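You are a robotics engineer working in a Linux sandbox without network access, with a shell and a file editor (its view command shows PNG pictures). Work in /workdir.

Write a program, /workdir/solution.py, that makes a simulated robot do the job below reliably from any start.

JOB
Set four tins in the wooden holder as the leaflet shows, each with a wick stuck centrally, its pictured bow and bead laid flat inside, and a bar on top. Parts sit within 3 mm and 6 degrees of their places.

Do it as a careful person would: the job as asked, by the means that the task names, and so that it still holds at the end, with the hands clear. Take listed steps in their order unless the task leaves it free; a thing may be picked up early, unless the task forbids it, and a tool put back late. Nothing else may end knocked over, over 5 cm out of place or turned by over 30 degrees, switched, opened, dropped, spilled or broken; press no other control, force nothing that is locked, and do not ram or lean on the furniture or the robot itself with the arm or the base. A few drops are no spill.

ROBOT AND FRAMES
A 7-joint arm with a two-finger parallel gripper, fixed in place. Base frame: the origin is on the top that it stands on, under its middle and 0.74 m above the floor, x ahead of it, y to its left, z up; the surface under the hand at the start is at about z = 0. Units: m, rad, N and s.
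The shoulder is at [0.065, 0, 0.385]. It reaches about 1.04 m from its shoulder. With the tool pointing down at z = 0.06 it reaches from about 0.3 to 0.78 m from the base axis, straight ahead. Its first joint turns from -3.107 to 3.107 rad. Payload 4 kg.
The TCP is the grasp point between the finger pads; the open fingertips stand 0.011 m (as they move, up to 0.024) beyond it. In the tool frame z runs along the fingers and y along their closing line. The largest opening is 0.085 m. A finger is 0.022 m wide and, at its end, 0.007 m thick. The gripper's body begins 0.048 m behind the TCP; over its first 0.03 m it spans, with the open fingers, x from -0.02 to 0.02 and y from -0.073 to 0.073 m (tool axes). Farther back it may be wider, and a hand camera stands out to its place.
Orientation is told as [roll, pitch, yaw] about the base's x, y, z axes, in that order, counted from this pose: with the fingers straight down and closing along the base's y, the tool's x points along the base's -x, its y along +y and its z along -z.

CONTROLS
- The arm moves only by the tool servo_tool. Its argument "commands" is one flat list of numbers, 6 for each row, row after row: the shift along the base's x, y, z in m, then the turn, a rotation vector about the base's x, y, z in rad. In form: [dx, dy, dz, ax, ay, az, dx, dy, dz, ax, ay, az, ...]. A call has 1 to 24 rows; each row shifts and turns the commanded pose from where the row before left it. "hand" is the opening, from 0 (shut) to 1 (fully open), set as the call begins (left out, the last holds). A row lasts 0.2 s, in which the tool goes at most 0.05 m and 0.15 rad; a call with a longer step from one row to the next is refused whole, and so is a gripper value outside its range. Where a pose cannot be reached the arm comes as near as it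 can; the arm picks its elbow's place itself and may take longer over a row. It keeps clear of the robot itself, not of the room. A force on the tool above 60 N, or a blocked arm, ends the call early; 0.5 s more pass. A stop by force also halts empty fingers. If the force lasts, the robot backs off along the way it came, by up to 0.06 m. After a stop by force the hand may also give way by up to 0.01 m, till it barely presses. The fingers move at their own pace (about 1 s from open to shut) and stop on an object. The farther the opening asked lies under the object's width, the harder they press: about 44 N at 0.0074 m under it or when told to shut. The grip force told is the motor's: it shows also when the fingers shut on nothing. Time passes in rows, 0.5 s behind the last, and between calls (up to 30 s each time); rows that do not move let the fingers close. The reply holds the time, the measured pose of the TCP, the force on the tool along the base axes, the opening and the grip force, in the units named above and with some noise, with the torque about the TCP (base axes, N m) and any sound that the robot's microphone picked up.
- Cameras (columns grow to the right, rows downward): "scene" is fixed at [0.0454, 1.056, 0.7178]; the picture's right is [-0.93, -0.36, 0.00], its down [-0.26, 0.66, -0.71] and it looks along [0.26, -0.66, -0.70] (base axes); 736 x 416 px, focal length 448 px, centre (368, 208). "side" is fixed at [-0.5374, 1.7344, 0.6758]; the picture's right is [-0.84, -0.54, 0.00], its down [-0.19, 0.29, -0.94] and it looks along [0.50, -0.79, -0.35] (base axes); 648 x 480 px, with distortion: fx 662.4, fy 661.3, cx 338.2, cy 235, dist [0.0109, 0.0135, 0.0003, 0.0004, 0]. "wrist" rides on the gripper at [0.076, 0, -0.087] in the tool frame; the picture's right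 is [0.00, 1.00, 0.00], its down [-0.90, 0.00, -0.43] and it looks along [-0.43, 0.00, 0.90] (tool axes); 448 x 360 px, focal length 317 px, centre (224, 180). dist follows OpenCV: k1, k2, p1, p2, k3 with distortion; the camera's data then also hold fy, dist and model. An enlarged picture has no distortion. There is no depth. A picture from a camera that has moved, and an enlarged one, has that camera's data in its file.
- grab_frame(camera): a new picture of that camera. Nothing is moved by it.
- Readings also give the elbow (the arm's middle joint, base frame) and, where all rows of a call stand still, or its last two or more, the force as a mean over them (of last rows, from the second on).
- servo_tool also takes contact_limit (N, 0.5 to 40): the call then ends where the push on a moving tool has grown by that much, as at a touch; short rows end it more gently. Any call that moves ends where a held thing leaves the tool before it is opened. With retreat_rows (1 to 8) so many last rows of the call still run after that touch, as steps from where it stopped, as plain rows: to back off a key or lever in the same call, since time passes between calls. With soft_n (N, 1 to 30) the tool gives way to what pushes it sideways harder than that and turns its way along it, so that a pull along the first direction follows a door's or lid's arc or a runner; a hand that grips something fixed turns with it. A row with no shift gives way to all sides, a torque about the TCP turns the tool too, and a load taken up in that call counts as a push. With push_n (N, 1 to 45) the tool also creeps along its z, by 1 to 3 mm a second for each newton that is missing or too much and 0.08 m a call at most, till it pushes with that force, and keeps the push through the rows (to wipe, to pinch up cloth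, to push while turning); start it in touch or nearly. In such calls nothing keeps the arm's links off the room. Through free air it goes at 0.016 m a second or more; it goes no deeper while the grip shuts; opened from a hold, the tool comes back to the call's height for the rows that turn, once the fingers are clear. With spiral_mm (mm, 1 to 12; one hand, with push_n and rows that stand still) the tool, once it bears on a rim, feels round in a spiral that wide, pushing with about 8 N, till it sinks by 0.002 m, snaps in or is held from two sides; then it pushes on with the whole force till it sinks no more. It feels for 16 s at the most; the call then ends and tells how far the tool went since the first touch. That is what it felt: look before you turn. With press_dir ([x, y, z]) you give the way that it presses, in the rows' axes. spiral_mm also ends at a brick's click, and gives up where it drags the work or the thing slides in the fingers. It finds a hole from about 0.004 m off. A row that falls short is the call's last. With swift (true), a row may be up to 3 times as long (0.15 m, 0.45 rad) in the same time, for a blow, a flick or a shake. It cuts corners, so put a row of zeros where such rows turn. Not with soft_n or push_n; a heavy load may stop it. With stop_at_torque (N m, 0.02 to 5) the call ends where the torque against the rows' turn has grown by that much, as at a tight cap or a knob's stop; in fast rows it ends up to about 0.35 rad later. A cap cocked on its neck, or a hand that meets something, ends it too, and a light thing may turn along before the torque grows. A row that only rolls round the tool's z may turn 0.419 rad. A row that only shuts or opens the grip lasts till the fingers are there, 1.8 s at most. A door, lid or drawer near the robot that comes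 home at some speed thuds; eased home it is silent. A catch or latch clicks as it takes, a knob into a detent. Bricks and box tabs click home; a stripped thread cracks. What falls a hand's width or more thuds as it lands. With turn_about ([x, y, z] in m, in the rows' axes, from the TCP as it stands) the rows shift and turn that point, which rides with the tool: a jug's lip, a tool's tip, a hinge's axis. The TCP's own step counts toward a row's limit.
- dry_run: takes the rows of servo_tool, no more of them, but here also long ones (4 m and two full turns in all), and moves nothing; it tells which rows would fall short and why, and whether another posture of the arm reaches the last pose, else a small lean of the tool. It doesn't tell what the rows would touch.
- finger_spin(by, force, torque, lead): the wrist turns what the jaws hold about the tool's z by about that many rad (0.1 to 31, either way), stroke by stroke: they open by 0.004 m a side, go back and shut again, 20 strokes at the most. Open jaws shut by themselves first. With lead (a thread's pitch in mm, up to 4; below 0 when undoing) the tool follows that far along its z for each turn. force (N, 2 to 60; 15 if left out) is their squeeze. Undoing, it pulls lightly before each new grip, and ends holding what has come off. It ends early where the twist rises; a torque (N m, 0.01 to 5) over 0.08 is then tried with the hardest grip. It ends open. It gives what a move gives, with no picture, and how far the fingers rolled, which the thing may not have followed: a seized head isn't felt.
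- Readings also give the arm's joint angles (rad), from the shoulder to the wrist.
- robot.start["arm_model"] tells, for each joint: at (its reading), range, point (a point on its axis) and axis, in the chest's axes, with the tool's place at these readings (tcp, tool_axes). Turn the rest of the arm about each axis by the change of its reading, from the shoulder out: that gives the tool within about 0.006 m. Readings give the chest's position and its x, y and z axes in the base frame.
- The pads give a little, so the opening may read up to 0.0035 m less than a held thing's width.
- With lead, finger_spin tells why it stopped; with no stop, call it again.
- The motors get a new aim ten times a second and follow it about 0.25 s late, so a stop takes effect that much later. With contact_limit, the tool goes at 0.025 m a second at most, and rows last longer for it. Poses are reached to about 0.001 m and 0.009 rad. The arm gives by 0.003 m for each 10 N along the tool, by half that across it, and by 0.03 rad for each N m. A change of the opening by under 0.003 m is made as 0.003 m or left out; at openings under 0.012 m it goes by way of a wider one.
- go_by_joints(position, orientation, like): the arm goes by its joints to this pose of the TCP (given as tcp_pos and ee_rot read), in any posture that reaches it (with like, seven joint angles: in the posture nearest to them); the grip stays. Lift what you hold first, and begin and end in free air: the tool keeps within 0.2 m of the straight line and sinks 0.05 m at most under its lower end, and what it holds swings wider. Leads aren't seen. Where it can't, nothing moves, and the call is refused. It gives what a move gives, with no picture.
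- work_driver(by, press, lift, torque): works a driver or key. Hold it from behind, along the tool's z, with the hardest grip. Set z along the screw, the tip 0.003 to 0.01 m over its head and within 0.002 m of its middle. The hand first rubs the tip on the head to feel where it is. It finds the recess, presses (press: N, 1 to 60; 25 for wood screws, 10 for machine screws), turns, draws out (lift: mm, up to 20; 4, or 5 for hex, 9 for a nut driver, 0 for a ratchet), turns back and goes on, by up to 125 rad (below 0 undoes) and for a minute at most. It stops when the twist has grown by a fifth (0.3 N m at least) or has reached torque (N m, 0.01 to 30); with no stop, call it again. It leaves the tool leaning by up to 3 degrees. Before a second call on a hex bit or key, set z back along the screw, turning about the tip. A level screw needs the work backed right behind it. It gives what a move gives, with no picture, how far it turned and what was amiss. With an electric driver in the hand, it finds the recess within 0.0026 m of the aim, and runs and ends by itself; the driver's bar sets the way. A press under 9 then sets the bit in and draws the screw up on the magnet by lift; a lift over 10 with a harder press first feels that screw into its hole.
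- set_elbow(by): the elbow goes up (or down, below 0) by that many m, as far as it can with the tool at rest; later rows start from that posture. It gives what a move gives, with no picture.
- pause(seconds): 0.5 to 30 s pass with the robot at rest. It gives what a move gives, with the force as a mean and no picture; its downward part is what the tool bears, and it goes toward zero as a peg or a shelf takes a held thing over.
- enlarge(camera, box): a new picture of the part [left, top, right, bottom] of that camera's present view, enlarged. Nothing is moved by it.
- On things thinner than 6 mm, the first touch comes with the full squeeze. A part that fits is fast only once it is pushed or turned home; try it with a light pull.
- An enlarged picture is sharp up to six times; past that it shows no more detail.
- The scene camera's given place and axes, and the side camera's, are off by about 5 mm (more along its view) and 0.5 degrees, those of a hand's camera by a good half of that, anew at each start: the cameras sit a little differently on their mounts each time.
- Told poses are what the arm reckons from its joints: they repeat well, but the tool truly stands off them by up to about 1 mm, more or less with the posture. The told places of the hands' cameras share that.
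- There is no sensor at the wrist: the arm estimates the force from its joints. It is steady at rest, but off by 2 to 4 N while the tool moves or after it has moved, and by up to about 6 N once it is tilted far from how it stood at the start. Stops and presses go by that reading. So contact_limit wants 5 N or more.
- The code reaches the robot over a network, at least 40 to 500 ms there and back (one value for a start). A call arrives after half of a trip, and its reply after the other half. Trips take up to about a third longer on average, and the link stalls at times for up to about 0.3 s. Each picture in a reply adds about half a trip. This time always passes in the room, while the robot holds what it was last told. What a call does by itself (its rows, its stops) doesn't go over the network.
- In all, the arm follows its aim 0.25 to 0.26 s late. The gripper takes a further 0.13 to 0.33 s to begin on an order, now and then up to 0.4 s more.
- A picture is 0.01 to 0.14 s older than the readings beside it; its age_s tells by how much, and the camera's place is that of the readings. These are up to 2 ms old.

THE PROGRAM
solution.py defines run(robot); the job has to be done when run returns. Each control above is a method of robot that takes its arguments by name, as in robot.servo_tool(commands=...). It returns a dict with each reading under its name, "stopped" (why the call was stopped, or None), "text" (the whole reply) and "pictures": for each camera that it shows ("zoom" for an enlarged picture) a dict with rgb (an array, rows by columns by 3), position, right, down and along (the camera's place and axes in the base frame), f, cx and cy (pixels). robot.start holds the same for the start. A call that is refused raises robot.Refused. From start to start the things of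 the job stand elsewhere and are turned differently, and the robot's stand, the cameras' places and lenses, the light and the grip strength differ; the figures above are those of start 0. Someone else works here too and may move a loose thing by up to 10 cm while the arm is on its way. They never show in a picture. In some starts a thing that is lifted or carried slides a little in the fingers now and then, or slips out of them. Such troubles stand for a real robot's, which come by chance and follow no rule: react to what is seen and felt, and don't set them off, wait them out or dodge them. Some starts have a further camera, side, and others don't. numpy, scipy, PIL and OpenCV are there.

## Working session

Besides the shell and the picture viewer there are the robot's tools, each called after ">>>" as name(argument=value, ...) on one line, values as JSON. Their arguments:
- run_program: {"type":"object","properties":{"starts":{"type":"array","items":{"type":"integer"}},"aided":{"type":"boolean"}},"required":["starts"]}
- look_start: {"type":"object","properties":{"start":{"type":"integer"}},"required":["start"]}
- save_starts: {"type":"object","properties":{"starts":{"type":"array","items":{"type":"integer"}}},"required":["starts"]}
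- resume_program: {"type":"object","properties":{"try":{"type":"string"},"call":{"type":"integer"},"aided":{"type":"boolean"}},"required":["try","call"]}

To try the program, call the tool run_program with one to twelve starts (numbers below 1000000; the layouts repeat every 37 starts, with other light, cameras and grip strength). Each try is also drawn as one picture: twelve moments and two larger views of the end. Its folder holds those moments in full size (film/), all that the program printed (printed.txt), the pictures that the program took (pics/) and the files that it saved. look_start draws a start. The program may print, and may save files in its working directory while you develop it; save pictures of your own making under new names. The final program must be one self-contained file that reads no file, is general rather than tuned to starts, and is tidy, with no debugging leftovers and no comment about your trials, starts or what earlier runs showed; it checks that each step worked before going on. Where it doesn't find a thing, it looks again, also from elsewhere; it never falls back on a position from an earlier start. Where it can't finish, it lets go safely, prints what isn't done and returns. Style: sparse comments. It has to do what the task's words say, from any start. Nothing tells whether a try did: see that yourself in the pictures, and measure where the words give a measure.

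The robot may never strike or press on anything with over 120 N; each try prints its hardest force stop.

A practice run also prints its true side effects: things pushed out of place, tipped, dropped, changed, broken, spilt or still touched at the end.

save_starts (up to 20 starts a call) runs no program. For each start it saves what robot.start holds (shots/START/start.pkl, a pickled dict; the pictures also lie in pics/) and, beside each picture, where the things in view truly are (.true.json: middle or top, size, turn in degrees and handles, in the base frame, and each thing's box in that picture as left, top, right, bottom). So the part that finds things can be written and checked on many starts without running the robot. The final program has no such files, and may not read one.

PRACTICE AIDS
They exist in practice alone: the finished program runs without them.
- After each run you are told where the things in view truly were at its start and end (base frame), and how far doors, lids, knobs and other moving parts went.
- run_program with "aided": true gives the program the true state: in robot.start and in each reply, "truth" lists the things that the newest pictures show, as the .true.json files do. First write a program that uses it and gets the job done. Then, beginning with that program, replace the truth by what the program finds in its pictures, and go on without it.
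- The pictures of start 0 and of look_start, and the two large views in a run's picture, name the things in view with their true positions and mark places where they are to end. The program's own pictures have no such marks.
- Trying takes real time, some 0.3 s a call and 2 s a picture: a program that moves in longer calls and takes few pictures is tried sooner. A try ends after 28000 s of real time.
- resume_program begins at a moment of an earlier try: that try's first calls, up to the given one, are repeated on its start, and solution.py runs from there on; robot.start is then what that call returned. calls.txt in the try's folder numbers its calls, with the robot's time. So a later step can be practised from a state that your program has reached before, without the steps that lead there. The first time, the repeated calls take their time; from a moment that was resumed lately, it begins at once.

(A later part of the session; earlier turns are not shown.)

```bash
cd /workdir && cat src/d_find.py
```

```text
# ---------------------------------------------------------------- finding the parts

@dataclass(eq=False)
class Part:
    kind: str
    foot: np.ndarray  # the middle of its underside
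    yaw: float = 0.0  # along a bar; from a bow's tails to its knot
    axis: np.ndarray = field(default_factory=UP.copy)  # from a wick's tab to its tip
    tone: np.ndarray = None
    score: float = 0.0
    placed: bool = False

    @property
    def frame(self):
        return Frame(self.foot, self.yaw)

    @property
    def middle(self):
        return self.foot + self.axis * {"tin": TIN_H, "wick": WICK_H, "bar": BAR_H, "bow": BOW_H, "bead": 2 * BEAD_MID}[self.kind] / 2

    @property
    def lying(self):
        return self.axis[2] < 0.7


class Palette:
    """The tones of the bench, the wood, the labels' paper and their inks, in this light."""

    def __init__(self, views, holder):
        grid = Grid(holder, 0.28, 0.001)
        tones, count = mosaic(views, grid, HOLDER_TOP, lambda view: view.tone)

        def middle(mask):
            return np.median(tones[mask & (count > 0)], axis=0)

        self.bench = middle(abs(grid.local).max(-1) > 0.11)
        self.wood = middle(holder_pattern(grid.local) > 0)
        inks = [[ndimage.binary_erosion(mask) for mask in label_ink(grid.local - label)] for label in LABELS]
        self.inks = {"bead": [middle(disc) for disc, _ in inks], "bow": [middle(symbol) for _, symbol in inks]}
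        paper = tones[np.any([np.all(abs(grid.local - label) < LABEL_HALF, -1) for label in LABELS], 0)]
        self.paper = np.median(paper[paper[:, 0] > np.percentile(paper[:, 0], 70)], axis=0)

    @staticmethod
    def off(view, tone):
        return np.hypot(view.tone[..., 1] - tone[1], view.tone[..., 2] - tone[2])

    def bare(self, view):
        return ramp(self.off(view, self.bench), 0.1, 0.06)

    def wooden(self, view):
        return ramp(self.off(view, self.wood), 0.24, 0.14)

    def grey(self, view):
        return ramp(self.off(view, self.paper), 0.2, 0.15) * (1 - self.bare(view))

    def creamy(self, view):
        return ramp(self.off(view, self.paper + [0, -0.01, -0.1]), 0.3, 0.15)

    def gaudy(self, view):
        plain = np.minimum.reduce([self.off(view, tone) for tone in (self.bench, self.wood, self.paper)])
        dark = np.median(view.tone[::4, ::4, 0]) - view.tone[..., 0]
        return np.maximum(ramp(plain, 0.17, 0.3), ramp(dark, 0.5, 0.8))


def mean_under(image, mask):
    kernel = np.float32(mask)
    return cv2.filter2D(image, -1, kernel / kernel.sum(), borderType=cv2.BORDER_REPLICATE)


def summits(scores, least, spacing):
    """(row, column) of the local maxima above `least`, the best first."""
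    rows, cols = np.nonzero((scores > least) & (scores == ndimage.maximum_filter(scores, 5)))
    found = []
    for k in np.argsort(-scores[rows, cols])[:3000]:
        if all(np.hypot(rows[k] - r, cols[k] - c) > spacing for r, c in found):
            found.append((rows[k], cols[k]))
    return found


def best_turn(step, half, yaws, score):
    """For each cell the best of score(local) over the yaws, and that yaw."""
    patch = Grid(Frame(np.zeros(3)), half, step).points(0)
    best, angle = None, 0.0
    for yaw in yaws:
        scores = score(Frame(np.zeros(3), yaw).into(patch))
        best = scores if best is None else np.maximum(best, scores)
        angle = np.where(scores >= best, yaw, angle)
    return best, angle


def inside(local, half):
    return np.all(abs(local) <= half, -1)


def spot_tins(views, area, palette):
    grid = Grid(*area, 0.002)
    grey, count = mosaic(views, grid, 0.022, palette.grey)
    grey[count == 0] = 1
    radius = np.linalg.norm(Grid(grid.frame, 0.04, grid.step).local, axis=-1)
    scores = mean_under(grey, radius < 0.025) - mean_under(grey, (radius > 0.032) & (radius < 0.038))
    return [Part("tin", grid.place(col, row), score=scores[row, col]) for row, col in summits(scores, 0.5, 20)]


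def spot_bars(views, area, palette, holder):
    grid = Grid(*area, 0.0015)
    wood, _ = mosaic(views, grid, 0.009, palette.wooden)
    local = holder.into(grid.points(0))
    wood[np.all((local > HOLDER_LOW - 0.001) & (local < HOLDER_HIGH + 0.001), -1)] = 0
    scores, yaws = best_turn(grid.step, 0.047, np.radians(np.arange(0, 180, 5)), lambda local: (
        mean_under(wood, inside(local, BAR_HALF))
        - mean_under(wood, inside(local, BAR_HALF + 0.007) & ~inside(local, BAR_HALF + 0.002))))
    return [Part("bar", grid.place(col, row), grid.frame.yaw + yaws[row, col], score=scores[row, col])
            for row, col in summits(scores, 0.5, 12)]


def spot_trinkets(views, area, palette, holder):
    """Bows and beads, told apart by their shape."""
    grid = Grid(*area, 0.0008)
    gaudy, _ = mosaic(views, grid, 0.009, palette.gaudy)
    tones, _ = mosaic(views, grid, 0.009, lambda view: view.tone)
    blobs, _ = ndimage.label(cv2.morphologyEx(np.uint8(gaudy > 0.5), cv2.MORPH_OPEN, np.ones((3, 3))))
    found = []
    for k, box in enumerate(ndimage.find_objects(blobs), 1):
        mask = ndimage.binary_fill_holes(blobs[box] == k)
        if not 110e-6 < mask.sum() * grid.step ** 2 < 340e-6:
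            continue
        cells = np.argwhere(mask)[:, ::-1] + [box[1].start, box[0].start]
        sizes, ways = np.linalg.eigh(np.cov(cells.T * grid.step))
        short, long = np.sqrt(sizes)
        foot = grid.place(*cells.mean(0))
        if any(inside(holder.into(foot) - label, LABEL_HALF) for label in LABELS) or short < 0.0023 or long > 0.008:
            continue
        tone = np.median(tones[box][ndimage.binary_erosion(mask)], axis=0)
        found.append(Part("bow" if long > 1.3 * short else "bead", foot, grid.frame.yaw + heading(ways[:, 0]), tone=tone))
    return found


def ridge(middle, left, right):
    """How much the middle stands out from both its sides, from 0 to 1."""
    weights = np.float32([1, 4, 4])
    strength = np.maximum(((middle - left) * (middle - right)) @ weights, 0)
    return strength / (strength + 0.06 ** 2)


def spot_standing_wicks(views, area, palette):
    """An upright line runs toward the point below the camera in every picture."""
    grid = Grid(*area, 0.001)
    total, count = 0.0, 0.0
    for view in views:
        pixels = np.float32(np.indices(view.free.shape)[::-1]).transpose(1, 2, 0)
        away = pixels - view.project(at_height(view.position, 0.0))
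        side = away[..., ::-1] * [1, -1] / (np.linalg.norm(away, axis=-1, keepdims=True) + 1e-6)
        side = np.float32(side * 0.0025 * view.scale(view.ray_to(view.centre, 0.03)))
        sides = (cv2.remap(view.tone, np.float32(pixels + s * side), None, cv2.INTER_LINEAR,
                           borderMode=cv2.BORDER_REPLICATE) for s in (1, -1))
        lines = cv2.dilate(ridge(view.tone, *sides) * palette.creamy(view), np.ones((3, 3)))
        heights = np.linspace(0.017, 0.052, 6)
        seen = (view.warp(grid, heights[0], view.free) > 0.99) & (view.warp(grid, heights[-1], view.free) > 0.99)
        total = total + seen * np.mean([view.warp(grid, z, lines) for z in heights], axis=0) ** 2
        count = count + seen
    scores = np.float32(total / (count + 0.5))
    return [Part("wick", grid.place(col, row), score=scores[row, col]) for row, col in summits(scores, 0.2, 5)]


def spot_lying_wicks(views, area, palette):
    """Thin, level lines of about a wick's length; either end may be the tab."""
    found = []
    for view in views:
        grid = Grid(Frame(view.ray_to(view.centre, 0.0)), 0.16, 0.0008)
        tone = view.warp(grid, 0.006, view.tone)
        gate = ndimage.binary_erosion(view.warp(grid, 0.006, view.free) > 0.99, iterations=5)
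        gate = gate * view.warp(grid, 0.006, palette.creamy(view))
        patch = Grid(grid.frame, 0.04, grid.step).points(0)
        best, angle = np.zeros(grid.shape, np.float32), np.zeros(grid.shape)
        for yaw in np.radians(np.arange(0, 180, 6)):
            side = unit(yaw + np.pi / 2)[:2] * 0.0024 / grid.step
            lines = ridge(tone, *(cv2.warpAffine(tone, np.c_[np.eye(2), s * side], grid.shape) for s in (1, -1))) * gate
            along, across = np.moveaxis(Frame(grid.frame.origin, yaw).into(patch), -1, 0)
            scores = (mean_under(lines, (abs(across) < 0.0005) & (abs(along) < 0.021))
                      - 1.5 * mean_under(lines, (abs(across) < 0.0005) & (abs(abs(along) - 0.036) < 0.004)))
            angle = np.where(scores > best, yaw, angle)
            best = np.maximum(best, scores)
        for row, col in summits(best, 0.4, 15):
            middle, axis = grid.place(col, row, 0.006), unit(angle[row, col])
            if abs(area[0].into(middle)).max() < area[1]:
                found.append(Part("wick", middle - axis * WICK_H / 2, axis=axis, score=best[row, col]))
    return found


def square_to(axis):
    """Two unit vectors at right angles to an axis."""
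    first = np.cross(axis, UP if abs(axis[2]) < 0.7 else unit(0))
    return np.array([first, np.cross(axis, first)]) / np.linalg.norm(first)


def circle(axis, radius, n):
    return ring(radius, 0, n)[:, :2] @ square_to(axis)


def tab_ring(foot, axis, n):
    return foot + 0.0008 * axis + circle(axis, TAB_R, n)


def loop(points):
    """A closed curve as points and tangents."""
    return points, np.roll(points, -1, 0) - np.roll(points, 1, 0)


LINE, EDGE, HUE = None, (1, 6, 6), (0.05, 6, 6)


def trace(view, points, tangents, mark, reach):
    """Looks across an outline for a thin LINE, an EDGE or a change of HUE; gives pixels, normals and weights."""
    pixels = view.project(points)
    along = view.project(points + 1e-4 * tangents / np.linalg.norm(tangents, axis=1, keepdims=True)) - pixels
    scale, step = view.scale(points.mean(0)), 0.0002
    length = np.linalg.norm(along, axis=1)
    normals = along[:, ::-1] * [1, -1] / (length[:, None] + 1e-9)
    pad, n = 13, int(round(reach / step))
    offsets = np.arange(-n - pad, n + pad + 1) * step
    probes = np.float32(np.clip(pixels[:, None] + normals[:, None] * (offsets * scale)[:, None], -9, 9e3))
    tone = cv2.remap(view.tone, probes, None, cv2.INTER_LINEAR)
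    usable = cv2.remap(view.free, probes, None, cv2.INTER_LINEAR).min(1) > 0.99
    if mark is LINE:
        middle, side = ndimage.uniform_filter1d(tone, 9, axis=1), ndimage.uniform_filter1d(tone, 3, axis=1)
        strength = ((middle - np.roll(side, 11, 1)) * (middle - np.roll(side, -11, 1))) @ [1, 4, 4]
        usable &= length > 0.17e-4 * scale
    else:
        width = max(2, int(round(1 / scale / step)))
        strength = ((np.roll(tone, width, 1) - np.roll(tone, -width, 1)) ** 2 * mark).sum(-1)
    strength, offsets = np.sqrt(np.maximum(strength, 0))[:, pad - 1:1 - pad], offsets[pad - 1:1 - pad]
    tops = (strength[:, 1:-1] >= strength[:, :-2]) & (strength[:, 1:-1] >= strength[:, 2:])
    k = 1 + np.argmax(tops * strength[:, 1:-1] * (1 - 0.6 * (offsets[1:-1] / reach) ** 2), axis=1)
    rows = np.arange(len(k))
    a, top, b = (strength[rows, k + d] for d in (-1, 0, 1))
    found = offsets[k] + step * np.clip(0.5 * (b - a) / np.maximum(2 * top - a - b, 1e-9), -1, 1)
    weights = tops[rows, k - 1] * ramp(top, 0.04, 0.14)
    return pixels + normals * (found * scale)[:, None], normals / scale, np.where(usable, weights, np.nan)


def fit_outline(views, model, start, spread, reaches):
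    """Fits model(x, view), a list of (points, tangents, mark), to the pictures.

    Gives x and, for each item of the list, the share of it that the pictures bear out.
    """
    x = start = np.array(start, float)
    if not views:
        return x, [0.0, 0.0]
    for reach in reaches:
        traces = [[trace(view, *curve, reach) for curve in model(x, view)] for view in views]
        weights = np.nan_to_num(np.concatenate([t[2] for row in traces for t in row]))

        def misses(y):
            return np.concatenate([((view.project(curve[0]) - t[0]) * t[1]).sum(1)
                                   for view, row in zip(views, traces) for curve, t in zip(model(y, view), row)])

        miss = misses(x)
        slopes = np.column_stack([(misses(x + 0.01 * d) - miss) * 100 for d in np.diag(spread)])
        step = np.zeros(len(x))
        for _ in range(8):
            trust = weights / (1 + ((miss + slopes @ step) / max(0.0003, reach / 3)) ** 2) ** 2 / 0.0008 ** 2
            step = -np.linalg.solve((slopes.T * trust) @ slopes + np.eye(len(x)),
                                    (slopes.T * trust) @ miss + (x - start) / spread)
        x = x + step * spread
    shares = []
    for curves in zip(*[[trace(view, *curve, 0.0008)[2] for curve in model(x, view)] for view in views]):
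        weights = np.concatenate(curves)
        shares.append(np.nansum(weights) / max(np.isfinite(weights).sum(), 0.4 * len(curves[0])))
    return x, shares


def showing(views, point):
    """The views that show a place, the steepest first."""
    views = [view for view in views if view.sees(point + ring(0.006, 0, 4)).all()]
    return sorted(views, key=lambda view: apart(view.position, point))


def tipped(axis, by):
    """The axis tipped by two small angles."""
    axis = axis + np.asarray(by) @ square_to(axis)
    return axis / np.linalg.norm(axis)


def stem_line(foot, axis, spots):
    return foot + np.outer(spots, axis), np.tile(axis, (len(spots), 1)), LINE


def fit_wick(views, wick, reaches=(0.003, 0.0015, 0.001), lift=0.003, sway=0.03, held=False):
    """The wick as the pictures show it, scored by its tab and, unless the fingers hide that, its stem."""
    def model(x, view):
        axis = tipped(wick.axis, x[3:])
        tab = (*loop(tab_ring(x[:3], axis, 32)), EDGE)
        return [tab] if held else [tab, stem_line(x[:3], axis, np.linspace(0.01, WICK_H - 0.003, 16))]

    x, shares = fit_outline(views, model, [*wick.foot, 0, 0], np.array([0.005, 0.005, lift, sway, sway]), reaches)
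    axis = tipped(wick.axis, x[3:])
    return replace(wick, foot=x[:3], axis=axis, yaw=heading(axis) if wick.lying else wick.yaw, score=np.prod(shares))


def fit_lying_wick(views, wick):
    """Fits the stem, then looks along its line for the tab and the tip."""
    x, shares = fit_outline(views, lambda x, view: [stem_line(x[:3], tipped(wick.axis, x[3:]), np.linspace(-0.016, 0.016, 14))],
                            [*wick.middle, 0, 0], np.array([0.005, 0.005, 0.003, 0.1, 0.1]), (0.004, 0.002, 0.001))
    middle, axis = x[:3], tipped(wick.axis, x[3:])
    if shares[0] < 0.6 or not 0 < middle[2] < 0.025:
        return replace(wick, score=0.0)
    spots = np.arange(-55, 56) * 0.001
    across = np.cross(axis, UP)

    def borne_out(points, tangents, mark):
        points = (middle + points + spots[:, None, None] * axis).reshape(-1, 3)
        weights = np.array([trace(view, points, np.tile(tangents, (len(spots), 1)), mark, 0.0008)[2] for view in views])
        weights = weights.reshape(len(views), len(spots), -1)
        return np.nansum(weights, (0, 2)) / np.maximum(np.isfinite(weights).sum((0, 2)), 1)

    stem = borne_out(np.zeros((1, 3)), axis[None], LINE)
    tab = borne_out(*loop(tab_ring(np.zeros(3), axis, 16)), EDGE)
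    beside = borne_out(np.outer([-0.013, -0.011, 0.011, 0.013], across), np.tile(across, (4, 1)), EDGE)
    options = []
    for way in (1, -1):
        for k in range(11, 44):
            line_from_tab, at = stem[::way][k:], k if way > 0 else -1 - k
            score = (line_from_tab[10:51].mean() * tab[at] * (1 - 0.6 * beside[at])
                     * (1 - 0.8 * line_from_tab[57:65].mean()) * (1 - 0.8 * stem[::way][k - 11:k - 4].mean()))
            options.append((score, spots[at], way))
    score, spot, way = max(options)
    found = fit_wick(views, replace(wick, foot=middle + spot * axis, axis=way * axis), (0.0015, 0.001), 0.002, 0.05)
    return replace(found, score=score)


def fit_tin(views, tin, reaches=(0.005, 0.0025, 0.001)):
    """Fits a tin's rim; where the outer wall shows below it, the hue changes too far out."""
    rim, along = loop(ring(TIN_R, TIN_H - 0.0005, 60))

    def model(x, view):
        eye = view.position - tin.foot - rim
        wall = (eye * rim)[:, :2].sum(1) / TIN_R > 0.15 * eye[:, 2]
        return [(at_height(x, tin.foot[2]) + rim, along, np.where(wall[:, None, None], EDGE, HUE))]

    x, shares = fit_outline(views, model, tin.foot[:2], np.array([0.01, 0.01]), reaches)
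    return replace(tin, foot=at_height(x, tin.foot[2]), score=shares[0])


def fit_bar(views, bar, reaches=(0.0035, 0.002, 0.001)):
    """Fits the edges of a bar's top and its hole."""
    def model(x, view):
        frame, top = Frame(x, x[2]), bar.foot[2] + BAR_H - 0.0008
        sides = frame.out(list(itertools.product(np.linspace(-0.034, 0.034, 16), (-BAR_HALF[1], BAR_HALF[1]))), top)
        ends = frame.out(list(itertools.product((-BAR_HALF[0], BAR_HALF[0]), (-0.004, 0, 0.004))), top)
        return [(sides, np.tile(unit(x[2]), (len(sides), 1)), EDGE), (*loop(frame.out([0, 0], top) + ring(0.0032, 0, 20)), EDGE),
                (ends, np.tile(unit(x[2] + np.pi / 2), (len(ends), 1)), EDGE)]

    x, shares = fit_outline(views, model, [*bar.foot[:2], bar.yaw], np.array([0.01, 0.01, 0.2]), reaches)
    return replace(bar, foot=at_height(x, bar.foot[2]), yaw=x[2], score=min(shares[:2]))


# Ellipsoids: middle (x, y, z), half-lengths, and turn about z. A bow's x runs from its tails to its knot.
BOW_LOBES = np.array([[0.0012, 0, 0.004, 0.0029, 0.0024, 0.004, 0]] + [
    [x, side * y, z, a, b, c, side * twist] for side in (1, -1) for x, y, z, a, b, c, twist in (
        (0.0, 0.0064, 0.0037, 0.003, 0.0049, 0.0036, 0.23),
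        (0.003, 0.0061, 0.0037, 0.0031, 0.0052, 0.0036, -0.42),
        (-0.0036, 0.0037, 0.0024, 0.0016, 0.0038, 0.0018, 0.85))])
BEAD_LOBES = np.array([[0, 0, BEAD_MID, BEAD_R - 0.0002, BEAD_R - 0.0002, BEAD_R - 0.0003, 0]])


def cover(lobes, place, eye, rays):
    """How far each ray lies inside the shape, from 0 to 1."""
    frame, depth = Frame(place, place[3]), -np.ones(len(rays))
    for lobe in lobes:
        squash = turn(-UP * (frame.yaw + lobe[6])) / lobe[3:6, None]
        start, ways = squash @ (eye - frame.out(lobe[:2], place[2] + lobe[2])), rays @ squash.T
        miss = np.sqrt(np.maximum(start @ start - (ways @ start) ** 2 / (ways ** 2).sum(1), 0))
        depth = np.maximum(depth, (1 - miss) * lobe[3:6].mean())
    return 0.5 + 0.5 * np.tanh(depth / 0.0004)


def contour(lobes, part, view, hidden):
    """Points and tangents, from the part's foot, of its outline as a view shows it."""
    place, points, tangents = np.append(part.foot, part.yaw), [], []
    for k, lobe in enumerate(lobes):
        stretch, middle = turn(UP * (part.yaw + lobe[6])) * lobe[3:6], part.frame.out(lobe[:2], part.foot[2] + lobe[2])
        eye = np.linalg.solve(stretch, view.position - middle)
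        rim, along = loop(middle + circle(eye / np.linalg.norm(eye), 1.0, 24 if len(lobes) > 1 else 60) @ stretch.T)
        shown = cover(np.delete(lobes, k, 0), place, view.position, rim - view.position) < 0.1
        shown &= view.sample(rim, hidden) < 0.01
        points.append(rim[shown] - part.foot)
        tangents.append(along[shown])
    return np.vstack(points), np.vstack(tangents)


def fit_trinket(views, part, palette, wicks=()):
    """Fits a bow or a bead, by its colour and, in close-ups, its outline; wicks may stand before it."""
    lobes, sights, hidden = BOW_LOBES if part.kind == "bow" else BEAD_LOBES, [], {}
    points = Grid(Frame(part.foot), 0.018, 0.0005).points(part.middle[2])
    for view in views:
        hidden[view] = np.zeros(view.free.shape, bool)
        for wick in wicks:
            if apart(wick.foot, view.position) < apart(part.foot, view.position) or wick.lying:
                hidden[view] |= view.outline(np.vstack([wick.foot + s * wick.axis + ring(0.002, 0, 8) for s in (0.004, WICK_H)]))
        tone, seen = view.sample(points, view.tone), view.sees(points) & (view.sample(points, hidden[view]) < 0.01)
        if seen.sum() < 300:
            continue
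        vivid = np.linalg.norm((part.tone - palette.paper)[1:])
        alike = ramp(np.linalg.norm((tone - part.tone)[..., 1:], axis=-1) / max(vivid, 0.5), 0.55, 0.35)
        if vivid < 0.3:
            darkest, usual = np.percentile(tone[seen][:, 0], [3, 70])
            alike = alike * ramp((tone[..., 0] - darkest) / max(usual - darkest, 0.5), 0.55, 0.35) * (darkest < usual - 0.5)
        alike = np.maximum(alike, ndimage.binary_fill_holes(alike > 0.5) & (alike <= 0.5))
        sights.append((view.position, (points - view.position)[seen], alike[seen]))
    if not any(alike.any() for *_, alike in sights):
        return replace(part, score=0.0)
    coloured = np.concatenate([alike for *_, alike in sights])

    def shape(x):
        return np.concatenate([cover(lobes, np.array([x[0], x[1], part.foot[2], x[2]]), eye, rays) for eye, rays, _ in sights])

    def by_outline(start):
        curves = {view: contour(lobes, replace(part, foot=at_height(start, part.foot[2]), yaw=start[2]), view, hidden[view])
                  for view in views}

        def model(x, view):
            spin = turn((x[2] - start[2]) * UP).T
            return [(at_height(x, part.foot[2]) + curves[view][0] @ spin, curves[view][1] @ spin, EDGE)]

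        x, shares = fit_outline([view for view in views if len(curves[view][0]) > 8], model, start,
                                np.array([0.003, 0.003, 0.15 if part.kind == "bow" else 1e-4]), (0.0015, 0.001, 0.0007))
        return shares[0] * (shape(x) @ coloured) / max(shape(x).sum(), 1), x

    starts = [np.array([*part.foot[:2], part.yaw + a]) for a in ((0, np.pi) if part.kind == "bow" else (0,))]
    fits = [least_squares(lambda x: shape(x) - coloured, start, x_scale=[0.001, 0.001, 0.1], max_nfev=25) for start in starts]
    x = min(fits, key=lambda fit: fit.cost).x
    if views[0].scale(part.foot) > 4000:
        score, x = max(by_outline(starts[0]), by_outline(x), key=lambda fit: fit[0])
    else:
        score = np.minimum(shape(x), coloured).sum() / np.maximum(shape(x), coloured).sum()
    return replace(part, foot=at_height(x, part.foot[2]), yaw=wrap(x[2]) if part.kind == "bow" else part.yaw, score=score)
```

```bash
cd /workdir && cat src/e_world.py src/f_grips.py
```

```text
# ---------------------------------------------------------------- what stands on the bench

STAND = np.array([-0.083, -0.123, 0.058]), np.array([0.123, 0.223, 0.101])
POLE = np.array([-0.085, 0.145, 0.0]), np.array([-0.015, 0.215, 0.7])
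TRAY_HALF, TRAY_FLOOR, TRAY_RIM = np.array([0.097, 0.054]), 0.004, 0.008
CARD_HALF, CARD_TOP = np.array([0.092, 0.0225]), 0.006
LEAFLET_WIDTH, LEAFLET_HEIGHT, LEAFLET_SLOPE = 0.42, 0.3, np.radians(62)


def find_slab(views, area, palette, half):
    """A pale-edged, flat rectangle of the given size, or None."""
    grid = Grid(*area, 0.0025)
    edge, count = mosaic(views, grid, 0.007, palette.grey)
    taken, _ = mosaic(views, grid, 0.007, lambda view: 1 - palette.bare(view))
    taken[count == 0] = 0.5
    scores, yaws = best_turn(grid.step, 0.125, np.radians(np.arange(0, 180, 2)), lambda local: (
        mean_under(edge, inside(local, half) & ~inside(local, half - 0.004)) / 3
        + mean_under(taken, inside(local, half)) * 2 / 3
        - mean_under(taken, inside(local, half + 0.008) & ~inside(local, half + 0.001))))
    for row, col in summits(scores, 0.65, 20):
        return Frame(grid.place(col, row), grid.frame.yaw + yaws[row, col])
    return None


def find_leaflet(views, holder, palette):
    """The middle of the leaflet's foot, with x pointing behind it, or None."""
    grid = Grid(holder, 0.6, 0.004)
    bare, count = mosaic(views, grid, 0.002, palette.bare)
    grey, _ = mosaic(views, grid, 0.002, palette.grey)
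    sheet = np.float32((count > 0) * grey * (1 - bare))

    def score(local):
        depth, along = local[..., 0], abs(local[..., 1]) - LEAFLET_WIDTH / 2
        return (mean_under(sheet, (abs(depth - 0.005) < 0.005) & (along < 0))
                + mean_under(bare, (abs(depth + 0.005) < 0.005) & (along < 0))
                + mean_under(bare, (abs(depth - 0.005) < 0.005) & (abs(along - 0.02) < 0.02)) / 2) / 2.5

    scores, yaws = best_turn(grid.step, 0.26, np.radians(np.arange(0, 360, 1.5)), score)
    for row, col in summits(scores, 0.8, 30):
        return Frame(grid.place(col, row), holder.yaw + yaws[row, col])
    return None


def lies_on(frame, half, points):
    return inside(frame.into(points), half) if frame else np.zeros(np.shape(points)[:-1], bool)


def shell(low, high, step):
    points = lattice(low, high, step)
    return points[np.any(np.isclose(points, low) | np.isclose(points, high), axis=1)]


def body_points(part):
    if part.kind == "wick":
        return np.vstack([part.foot + np.outer(np.linspace(0, WICK_H, 15), part.axis), tab_ring(part.foot, part.axis, 12)])
    if part.kind == "tin":
        return part.foot + np.vstack([ring(TIN_R, TIN_H, 48), ring(0.026, TIN_H / 2), ring(TIN_FOOT_R, 0)])
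    if part.kind == "bead":
        return part.foot + np.vstack([ring(BEAD_R, BEAD_MID, 10), ring(0.004, 2 * BEAD_MID - 0.001, 5)])
    half, top = (BAR_HALF, BAR_H) if part.kind == "bar" else (BOW_HALF, BOW_H)
    return part.frame.out(lattice(-half, half, 0.005), part.foot[2] + top)


def box_gap(local, boxes):
    """The least distance of points from the boxes; below 0 inside one."""
    least = 1.0
    for low, high in boxes:
        beyond = np.maximum(np.subtract(low, local), local - high)
        worst = beyond.max(1)
        k = worst < min(least, 0.04)
        if k.any():
            least = min(least, np.where(worst[k] < 0, worst[k], np.linalg.norm(np.maximum(beyond[k], 0), axis=1)).min())
    return min(least, 0.04)


class World:
    """The holder, the tray, the loose parts and whatever else is in the hand's way."""

    def __init__(self, views, holder):
        self.holder, self.area = holder, (holder, 0.45)
        self.palette = Palette(views, holder)
        self.leaflet = find_leaflet(views, holder, self.palette)
        self.parts = []
        self.map(views)

    def map(self, views):
        """Carves away all the space through which a camera has seen the bare top."""
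        self.tray, self.card = (find_slab(views, self.area, self.palette, half) for half in (TRAY_HALF, CARD_HALF))
        self.grid = grid = Grid(self.holder, 0.6, 0.004)
        points = grid.points(0)
        clear = {view: cv2.erode(np.maximum(self.palette.bare(view), self.palette.wooden(view)), np.ones((2, 2)))
                 for view in views}
        known = self.on_holder(points, 0.006) | lies_on(self.tray, TRAY_HALF + 0.006, points)
        known |= lies_on(self.card, CARD_HALF + 0.006, points)
        known |= np.all((points[..., :2] > STAND[0][:2] - 0.03) & (points[..., :2] < STAND[1][:2] + 0.03), -1)
        for tin in spot_tins(views, self.area, self.palette):
            if fit_tin(showing(views, tin.middle), tin).score > 0.4:
                known |= np.linalg.norm(points - tin.foot, axis=-1) < TIN_R + 0.012
        behind = np.zeros(grid.shape, bool)
        if self.leaflet:
            behind = inside(self.leaflet.into(points) - [0.15, 0], [0.152, LEAFLET_WIDTH / 2 + 0.004])

        share, count = mosaic(views, grid, 0.004, clear.get)
        solid = ndimage.binary_opening((share * count < 0.5) & ~known & ~behind, np.ones((5, 5)))
        self.heights = np.zeros(grid.shape)
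        blobs, _ = ndimage.label(solid)
        big = np.bincount(blobs.ravel())[blobs] * grid.step ** 2 > 0.005
        levels = np.arange(0.008, 0.275, 0.012)
        cloud = []
        for z in levels:
            self.heights[solid] = z
            share, count = mosaic(views, grid, z, clear.get)
            above = solid & (share * count < 0.5) & (big | (z < 0.04))
            skin = solid & ~ndimage.binary_erosion(above, iterations=2, border_value=1)
            cloud.append(points[::2, ::2][skin[::2, ::2]] + z * UP)
            solid = above
        self.heights[behind] = 0.3
        cloud += [shell(*STAND, 0.012), shell(*POLE, 0.02)]
        if self.leaflet:
            face = lattice((0, -LEAFLET_WIDTH / 2), (LEAFLET_HEIGHT, LEAFLET_WIDTH / 2), 0.008)
            cloud.append(self.leaflet.out(face * [np.cos(LEAFLET_SLOPE), 1]) + np.outer(face[:, 0] * np.sin(LEAFLET_SLOPE), UP))
        self.furniture = np.vstack(cloud)

        top = lattice(HOLDER_LOW, HOLDER_HIGH, 0.005)
        top = top[np.linalg.norm(top[:, None] - POCKETS, axis=2).min(1) > POCKET_R]
        low = [self.holder.out(top, HOLDER_TOP)]
        if self.card:
            low.append(self.card.out(lattice(-CARD_HALF, CARD_HALF, 0.005), CARD_TOP))
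        if self.tray:
            low.append(self.tray.out(shell(-TRAY_HALF + 0.001, TRAY_HALF - 0.001, 0.004), TRAY_RIM))
        self.fixtures = np.vstack(low)

    def on_holder(self, points, margin=0.0):
        local = self.holder.into(points)
        return np.all((local > HOLDER_LOW - margin) & (local < HOLDER_HIGH + margin), -1)

    def pocket(self, k):
        return self.holder.out(POCKETS[k], POCKET_FLOOR)

    def cell(self, point):
        col, row = np.clip(self.grid.cell(point).round().astype(int), 0, 2 * self.grid.mid)
        return row, col

    def cluttered(self, point):
        return self.heights[self.cell(point)] > 0

    def floor(self, point):
        """The height of what a small thing at this place rests on."""
        for tin in self.of("tin"):
            if apart(tin.foot, point) < TIN_R - 0.004:
                return tin.foot[2] + TIN_FLOOR
        if self.on_holder(point):
            return POCKET_FLOOR if min(apart(self.pocket(k), point) for k in range(4)) < POCKET_R else HOLDER_TOP
        if lies_on(self.tray, TRAY_HALF, point):
            return TRAY_FLOOR
        return CARD_TOP if lies_on(self.card, CARD_HALF, point) else 0.0

    def of(self, kind, placed=None):
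        return [part for part in self.parts if part.kind == kind and placed in (None, part.placed)]

    def obstacles(self, skip=()):
        """A function that tells how near the hand, with its load, comes to anything."""
        small = np.vstack([self.fixtures] + [body_points(part) for part in self.parts if part not in skip])

        def clearance(pose, gap, load=()):
            boxes = finger_boxes(gap) + body_boxes(gap) + list(load)
            least = lowest(pose, body_boxes(gap))
            for points, size in ((self.furniture, 0.005), (small, 0.001)):
                near = points[(abs(points - pose.out([0, 0, -0.13])) < 0.25).all(1)]
                local = pose.into(near)
                local = local[(abs(local[:, :2]) < 0.14).all(1) & (local[:, 2] < 0.11)]
                if len(local):
                    least = min(least, box_gap(local, boxes) - size)
            return least

        return clearance


# ---------------------------------------------------------------- ways to take a part

KNOT_X = 0.0013


@dataclass
class Grip:
    pose: Pose
    wide: float  # the opening on the way in and out
    width: float  # the opening on the part
    squeeze: float  # the opening asked
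    cost: float
    direct: bool = False  # whether the part can go to its place in this grip
    rights: bool = False  # whether it serves to stand a lying wick up

    @property
    def hover(self):
        return self.pose.backed(0.065)


def pad_on(point, axes, gap, across=0.0, back=0.0):
    """The pose that brings a spot between the pads, `back` from their tips, to a point."""
    return Pose(point - axes @ np.array([across, 0, tip_reach(gap) - back]), axes)


def pitched(side, degrees):
    """Tool axes leaning about the closing line; above 0 the hand leans away from its camera."""
    return tool_axes(side, np.radians(degrees), side + np.pi)


def low_corner(degrees):
    return -PAD_HALF * np.clip(degrees / 25, -1, 1)


def tips_at(pose, gaps, z):
    return pose.moved((z - min(lowest(pose, finger_boxes(gap)) for gap in gaps)) * UP)


def carried(pose, part, foot, yaw):
    """The pose that keeps the hand's hold on a part when that is at another place."""
    spin = turn((yaw - part.yaw) * UP)
    return Pose(foot + spin @ (pose.p - part.foot), spin @ pose.axes)


def all_round(count=24):
    return np.arange(count) * 2 * np.pi / count


def tin_grips(tin, world):
    for side, lean in itertools.product(all_round(), (0, 10, -10, 20, -20, 30, -30, 38, 45)):
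        pose = pad_on(tin.foot + (TIN_H - 0.0005) * UP, pitched(side, lean), 0.057, back=0.0115)
        for wide in (0.072, 0.066):
            yield Grip(pose, wide, 0.0572, 0.054, abs(lean) / 30 + (wide < 0.07) * 0.5, direct=abs(lean) <= 30)


def wick_grips(wick, world):
    if not wick.lying:
        for side, lean in itertools.product(all_round(), (0, 10, -10, 20, -20, 30, -30)):
            pose = pad_on(wick.foot + 0.042 * wick.axis, pitched(side, lean), 0.0023, back=0.01)
            yield Grip(pose, 0.018, 0.0023, 0.0, abs(lean) / 30, direct=lean == 0 and wick.axis[2] > np.cos(0.06))
        return
    for flip in (0, 1):
        side, sign = wick.yaw + flip * np.pi, 2 * flip - 1
        if wick.foot[2] < TAB_R + 0.0015 and world.floor(wick.foot + WICK_H * wick.axis) == 0 and wick.axis[2] < -0.08:
            for lean in (44, 40):
                pose = pad_on(wick.foot + 0.034 * wick.axis, pitched(side, sign * lean), 0.0023, low_corner(sign * lean))
                yield Grip(tips_at(pose, [0.0023], 0.0), 0.016, 0.0023, 0.0, (44 - lean) / 10 - 1, rights=True)
        for spot, lean, wide in itertools.product((0.02, 0.025, 0.03, 0.036, 0.044), (0, 15, -15, 30, -30), (0.014, 0.009)):
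            point = wick.foot + spot * wick.axis
            pose = pad_on(point, pitched(side, lean), 0.0023, low_corner(lean))
            yield Grip(tips_at(pose, [0.0023], max(world.floor(point), point[2] - 0.003)), wide, 0.0023, 0.0,
                       1.5 + abs(lean) / 30 + abs(spot - 0.025) * 30 + (wide < 0.01) * 0.4)


def bow_grips(bow, world):
    """The pads take the tips of the loops with their very edge, so that they fit into the tin."""
    for flip, lean in itertools.product((0, 1), (0, 8, -8, 16, -16, 24, -24)):
        side = bow.yaw + flip * np.pi
        edge = (1 - 2 * flip) if lean == 0 else -np.sign(lean)
        outward = edge * (1 - 2 * flip)
        corner = bow.frame.out([KNOT_X + outward * (0.0007 if lean == 0 else 0.003), 0], bow.foot[2] + 0.002)
        yield Grip(pad_on(corner, pitched(side, lean), 0.0229, edge * PAD_HALF), 0.032, 0.0229, 0.019,
                   abs(lean) / 30, direct=lean == 0)


def bead_grips(bead, world):
    """The pads take the bead with a corner; a slight lean keeps their other corner above the bow."""
    for side, lean in itertools.product(all_round(), (10, -10, 18, -18, 26, -26)):
        beyond, below = (0.0018, 0.002) if abs(lean) == 10 else (0.003, 0.0025)
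        corner = bead.foot + (BEAD_MID - below) * UP - np.sign(lean) * beyond * unit(side)
        yield Grip(pad_on(corner, pitched(side, lean), 0.0148, -np.sign(lean) * PAD_HALF), 0.022, 0.0148, 0.011,
                   abs(lean) / 30 + 0.3 * (lean < 0), direct=abs(lean) == 10)


def bar_grips(bar, world):
    for flip, lean, roll in itertools.product((0, np.pi), (0, 10, -10, 20, -20, 30, -30, 38, 44), (0, 12, -12)):
        for side, shifts, wide, width in ((bar.yaw + flip, (0, 0.015, -0.015, 0.028, -0.028), 0.026, 0.014),
                                          (bar.yaw + flip + np.pi / 2, (0, 0.005, -0.005), FULL_GAP, 0.076)):
            if roll and width > 0.02:
                continue
            axes = pitched(side, lean) @ turn([np.radians(roll), 0, 0])
            for shift in shifts:
                across = low_corner(lean) * (1 if width < 0.02 else 0.7)
                pose = pad_on(bar.foot + 0.004 * UP + shift * unit(side), axes, width, across)
                plain = not (lean or roll)
                yield Grip(tips_at(pose, (wide, width), bar.foot[2] + (0.004 if plain else 0.0015)), wide, width,
                           width - 0.003, abs(lean) / 30 + abs(roll) / 8 + abs(shift) * 20 + 0.5 * (width > 0.02),
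                           direct=abs(lean) <= 10 and not roll and not shift and width < 0.02)


GRIPS = {"tin": tin_grips, "wick": wick_grips, "bow": bow_grips, "bead": bead_grips, "bar": bar_grips}


def strain(pose):
    """How near a pose takes the arm to its stops, or to rolling its forearm over."""
    _, below, beside = wrist_bend(pose)
    return (0.5 * (pose.twist / 2.75) ** 4 + 0.3 * ramp(np.hypot(*pose.wrist[:2]), 0.28, 0.25)
            + 0.8 * ramp(abs(beside) - 0.7 * max(below, 0), 0.03, 0.25))


def risk(room):
    return 1.5 * ramp(room, 0.007, 0.0) + (4 - 1000 * room if room < 0 else 0)
```

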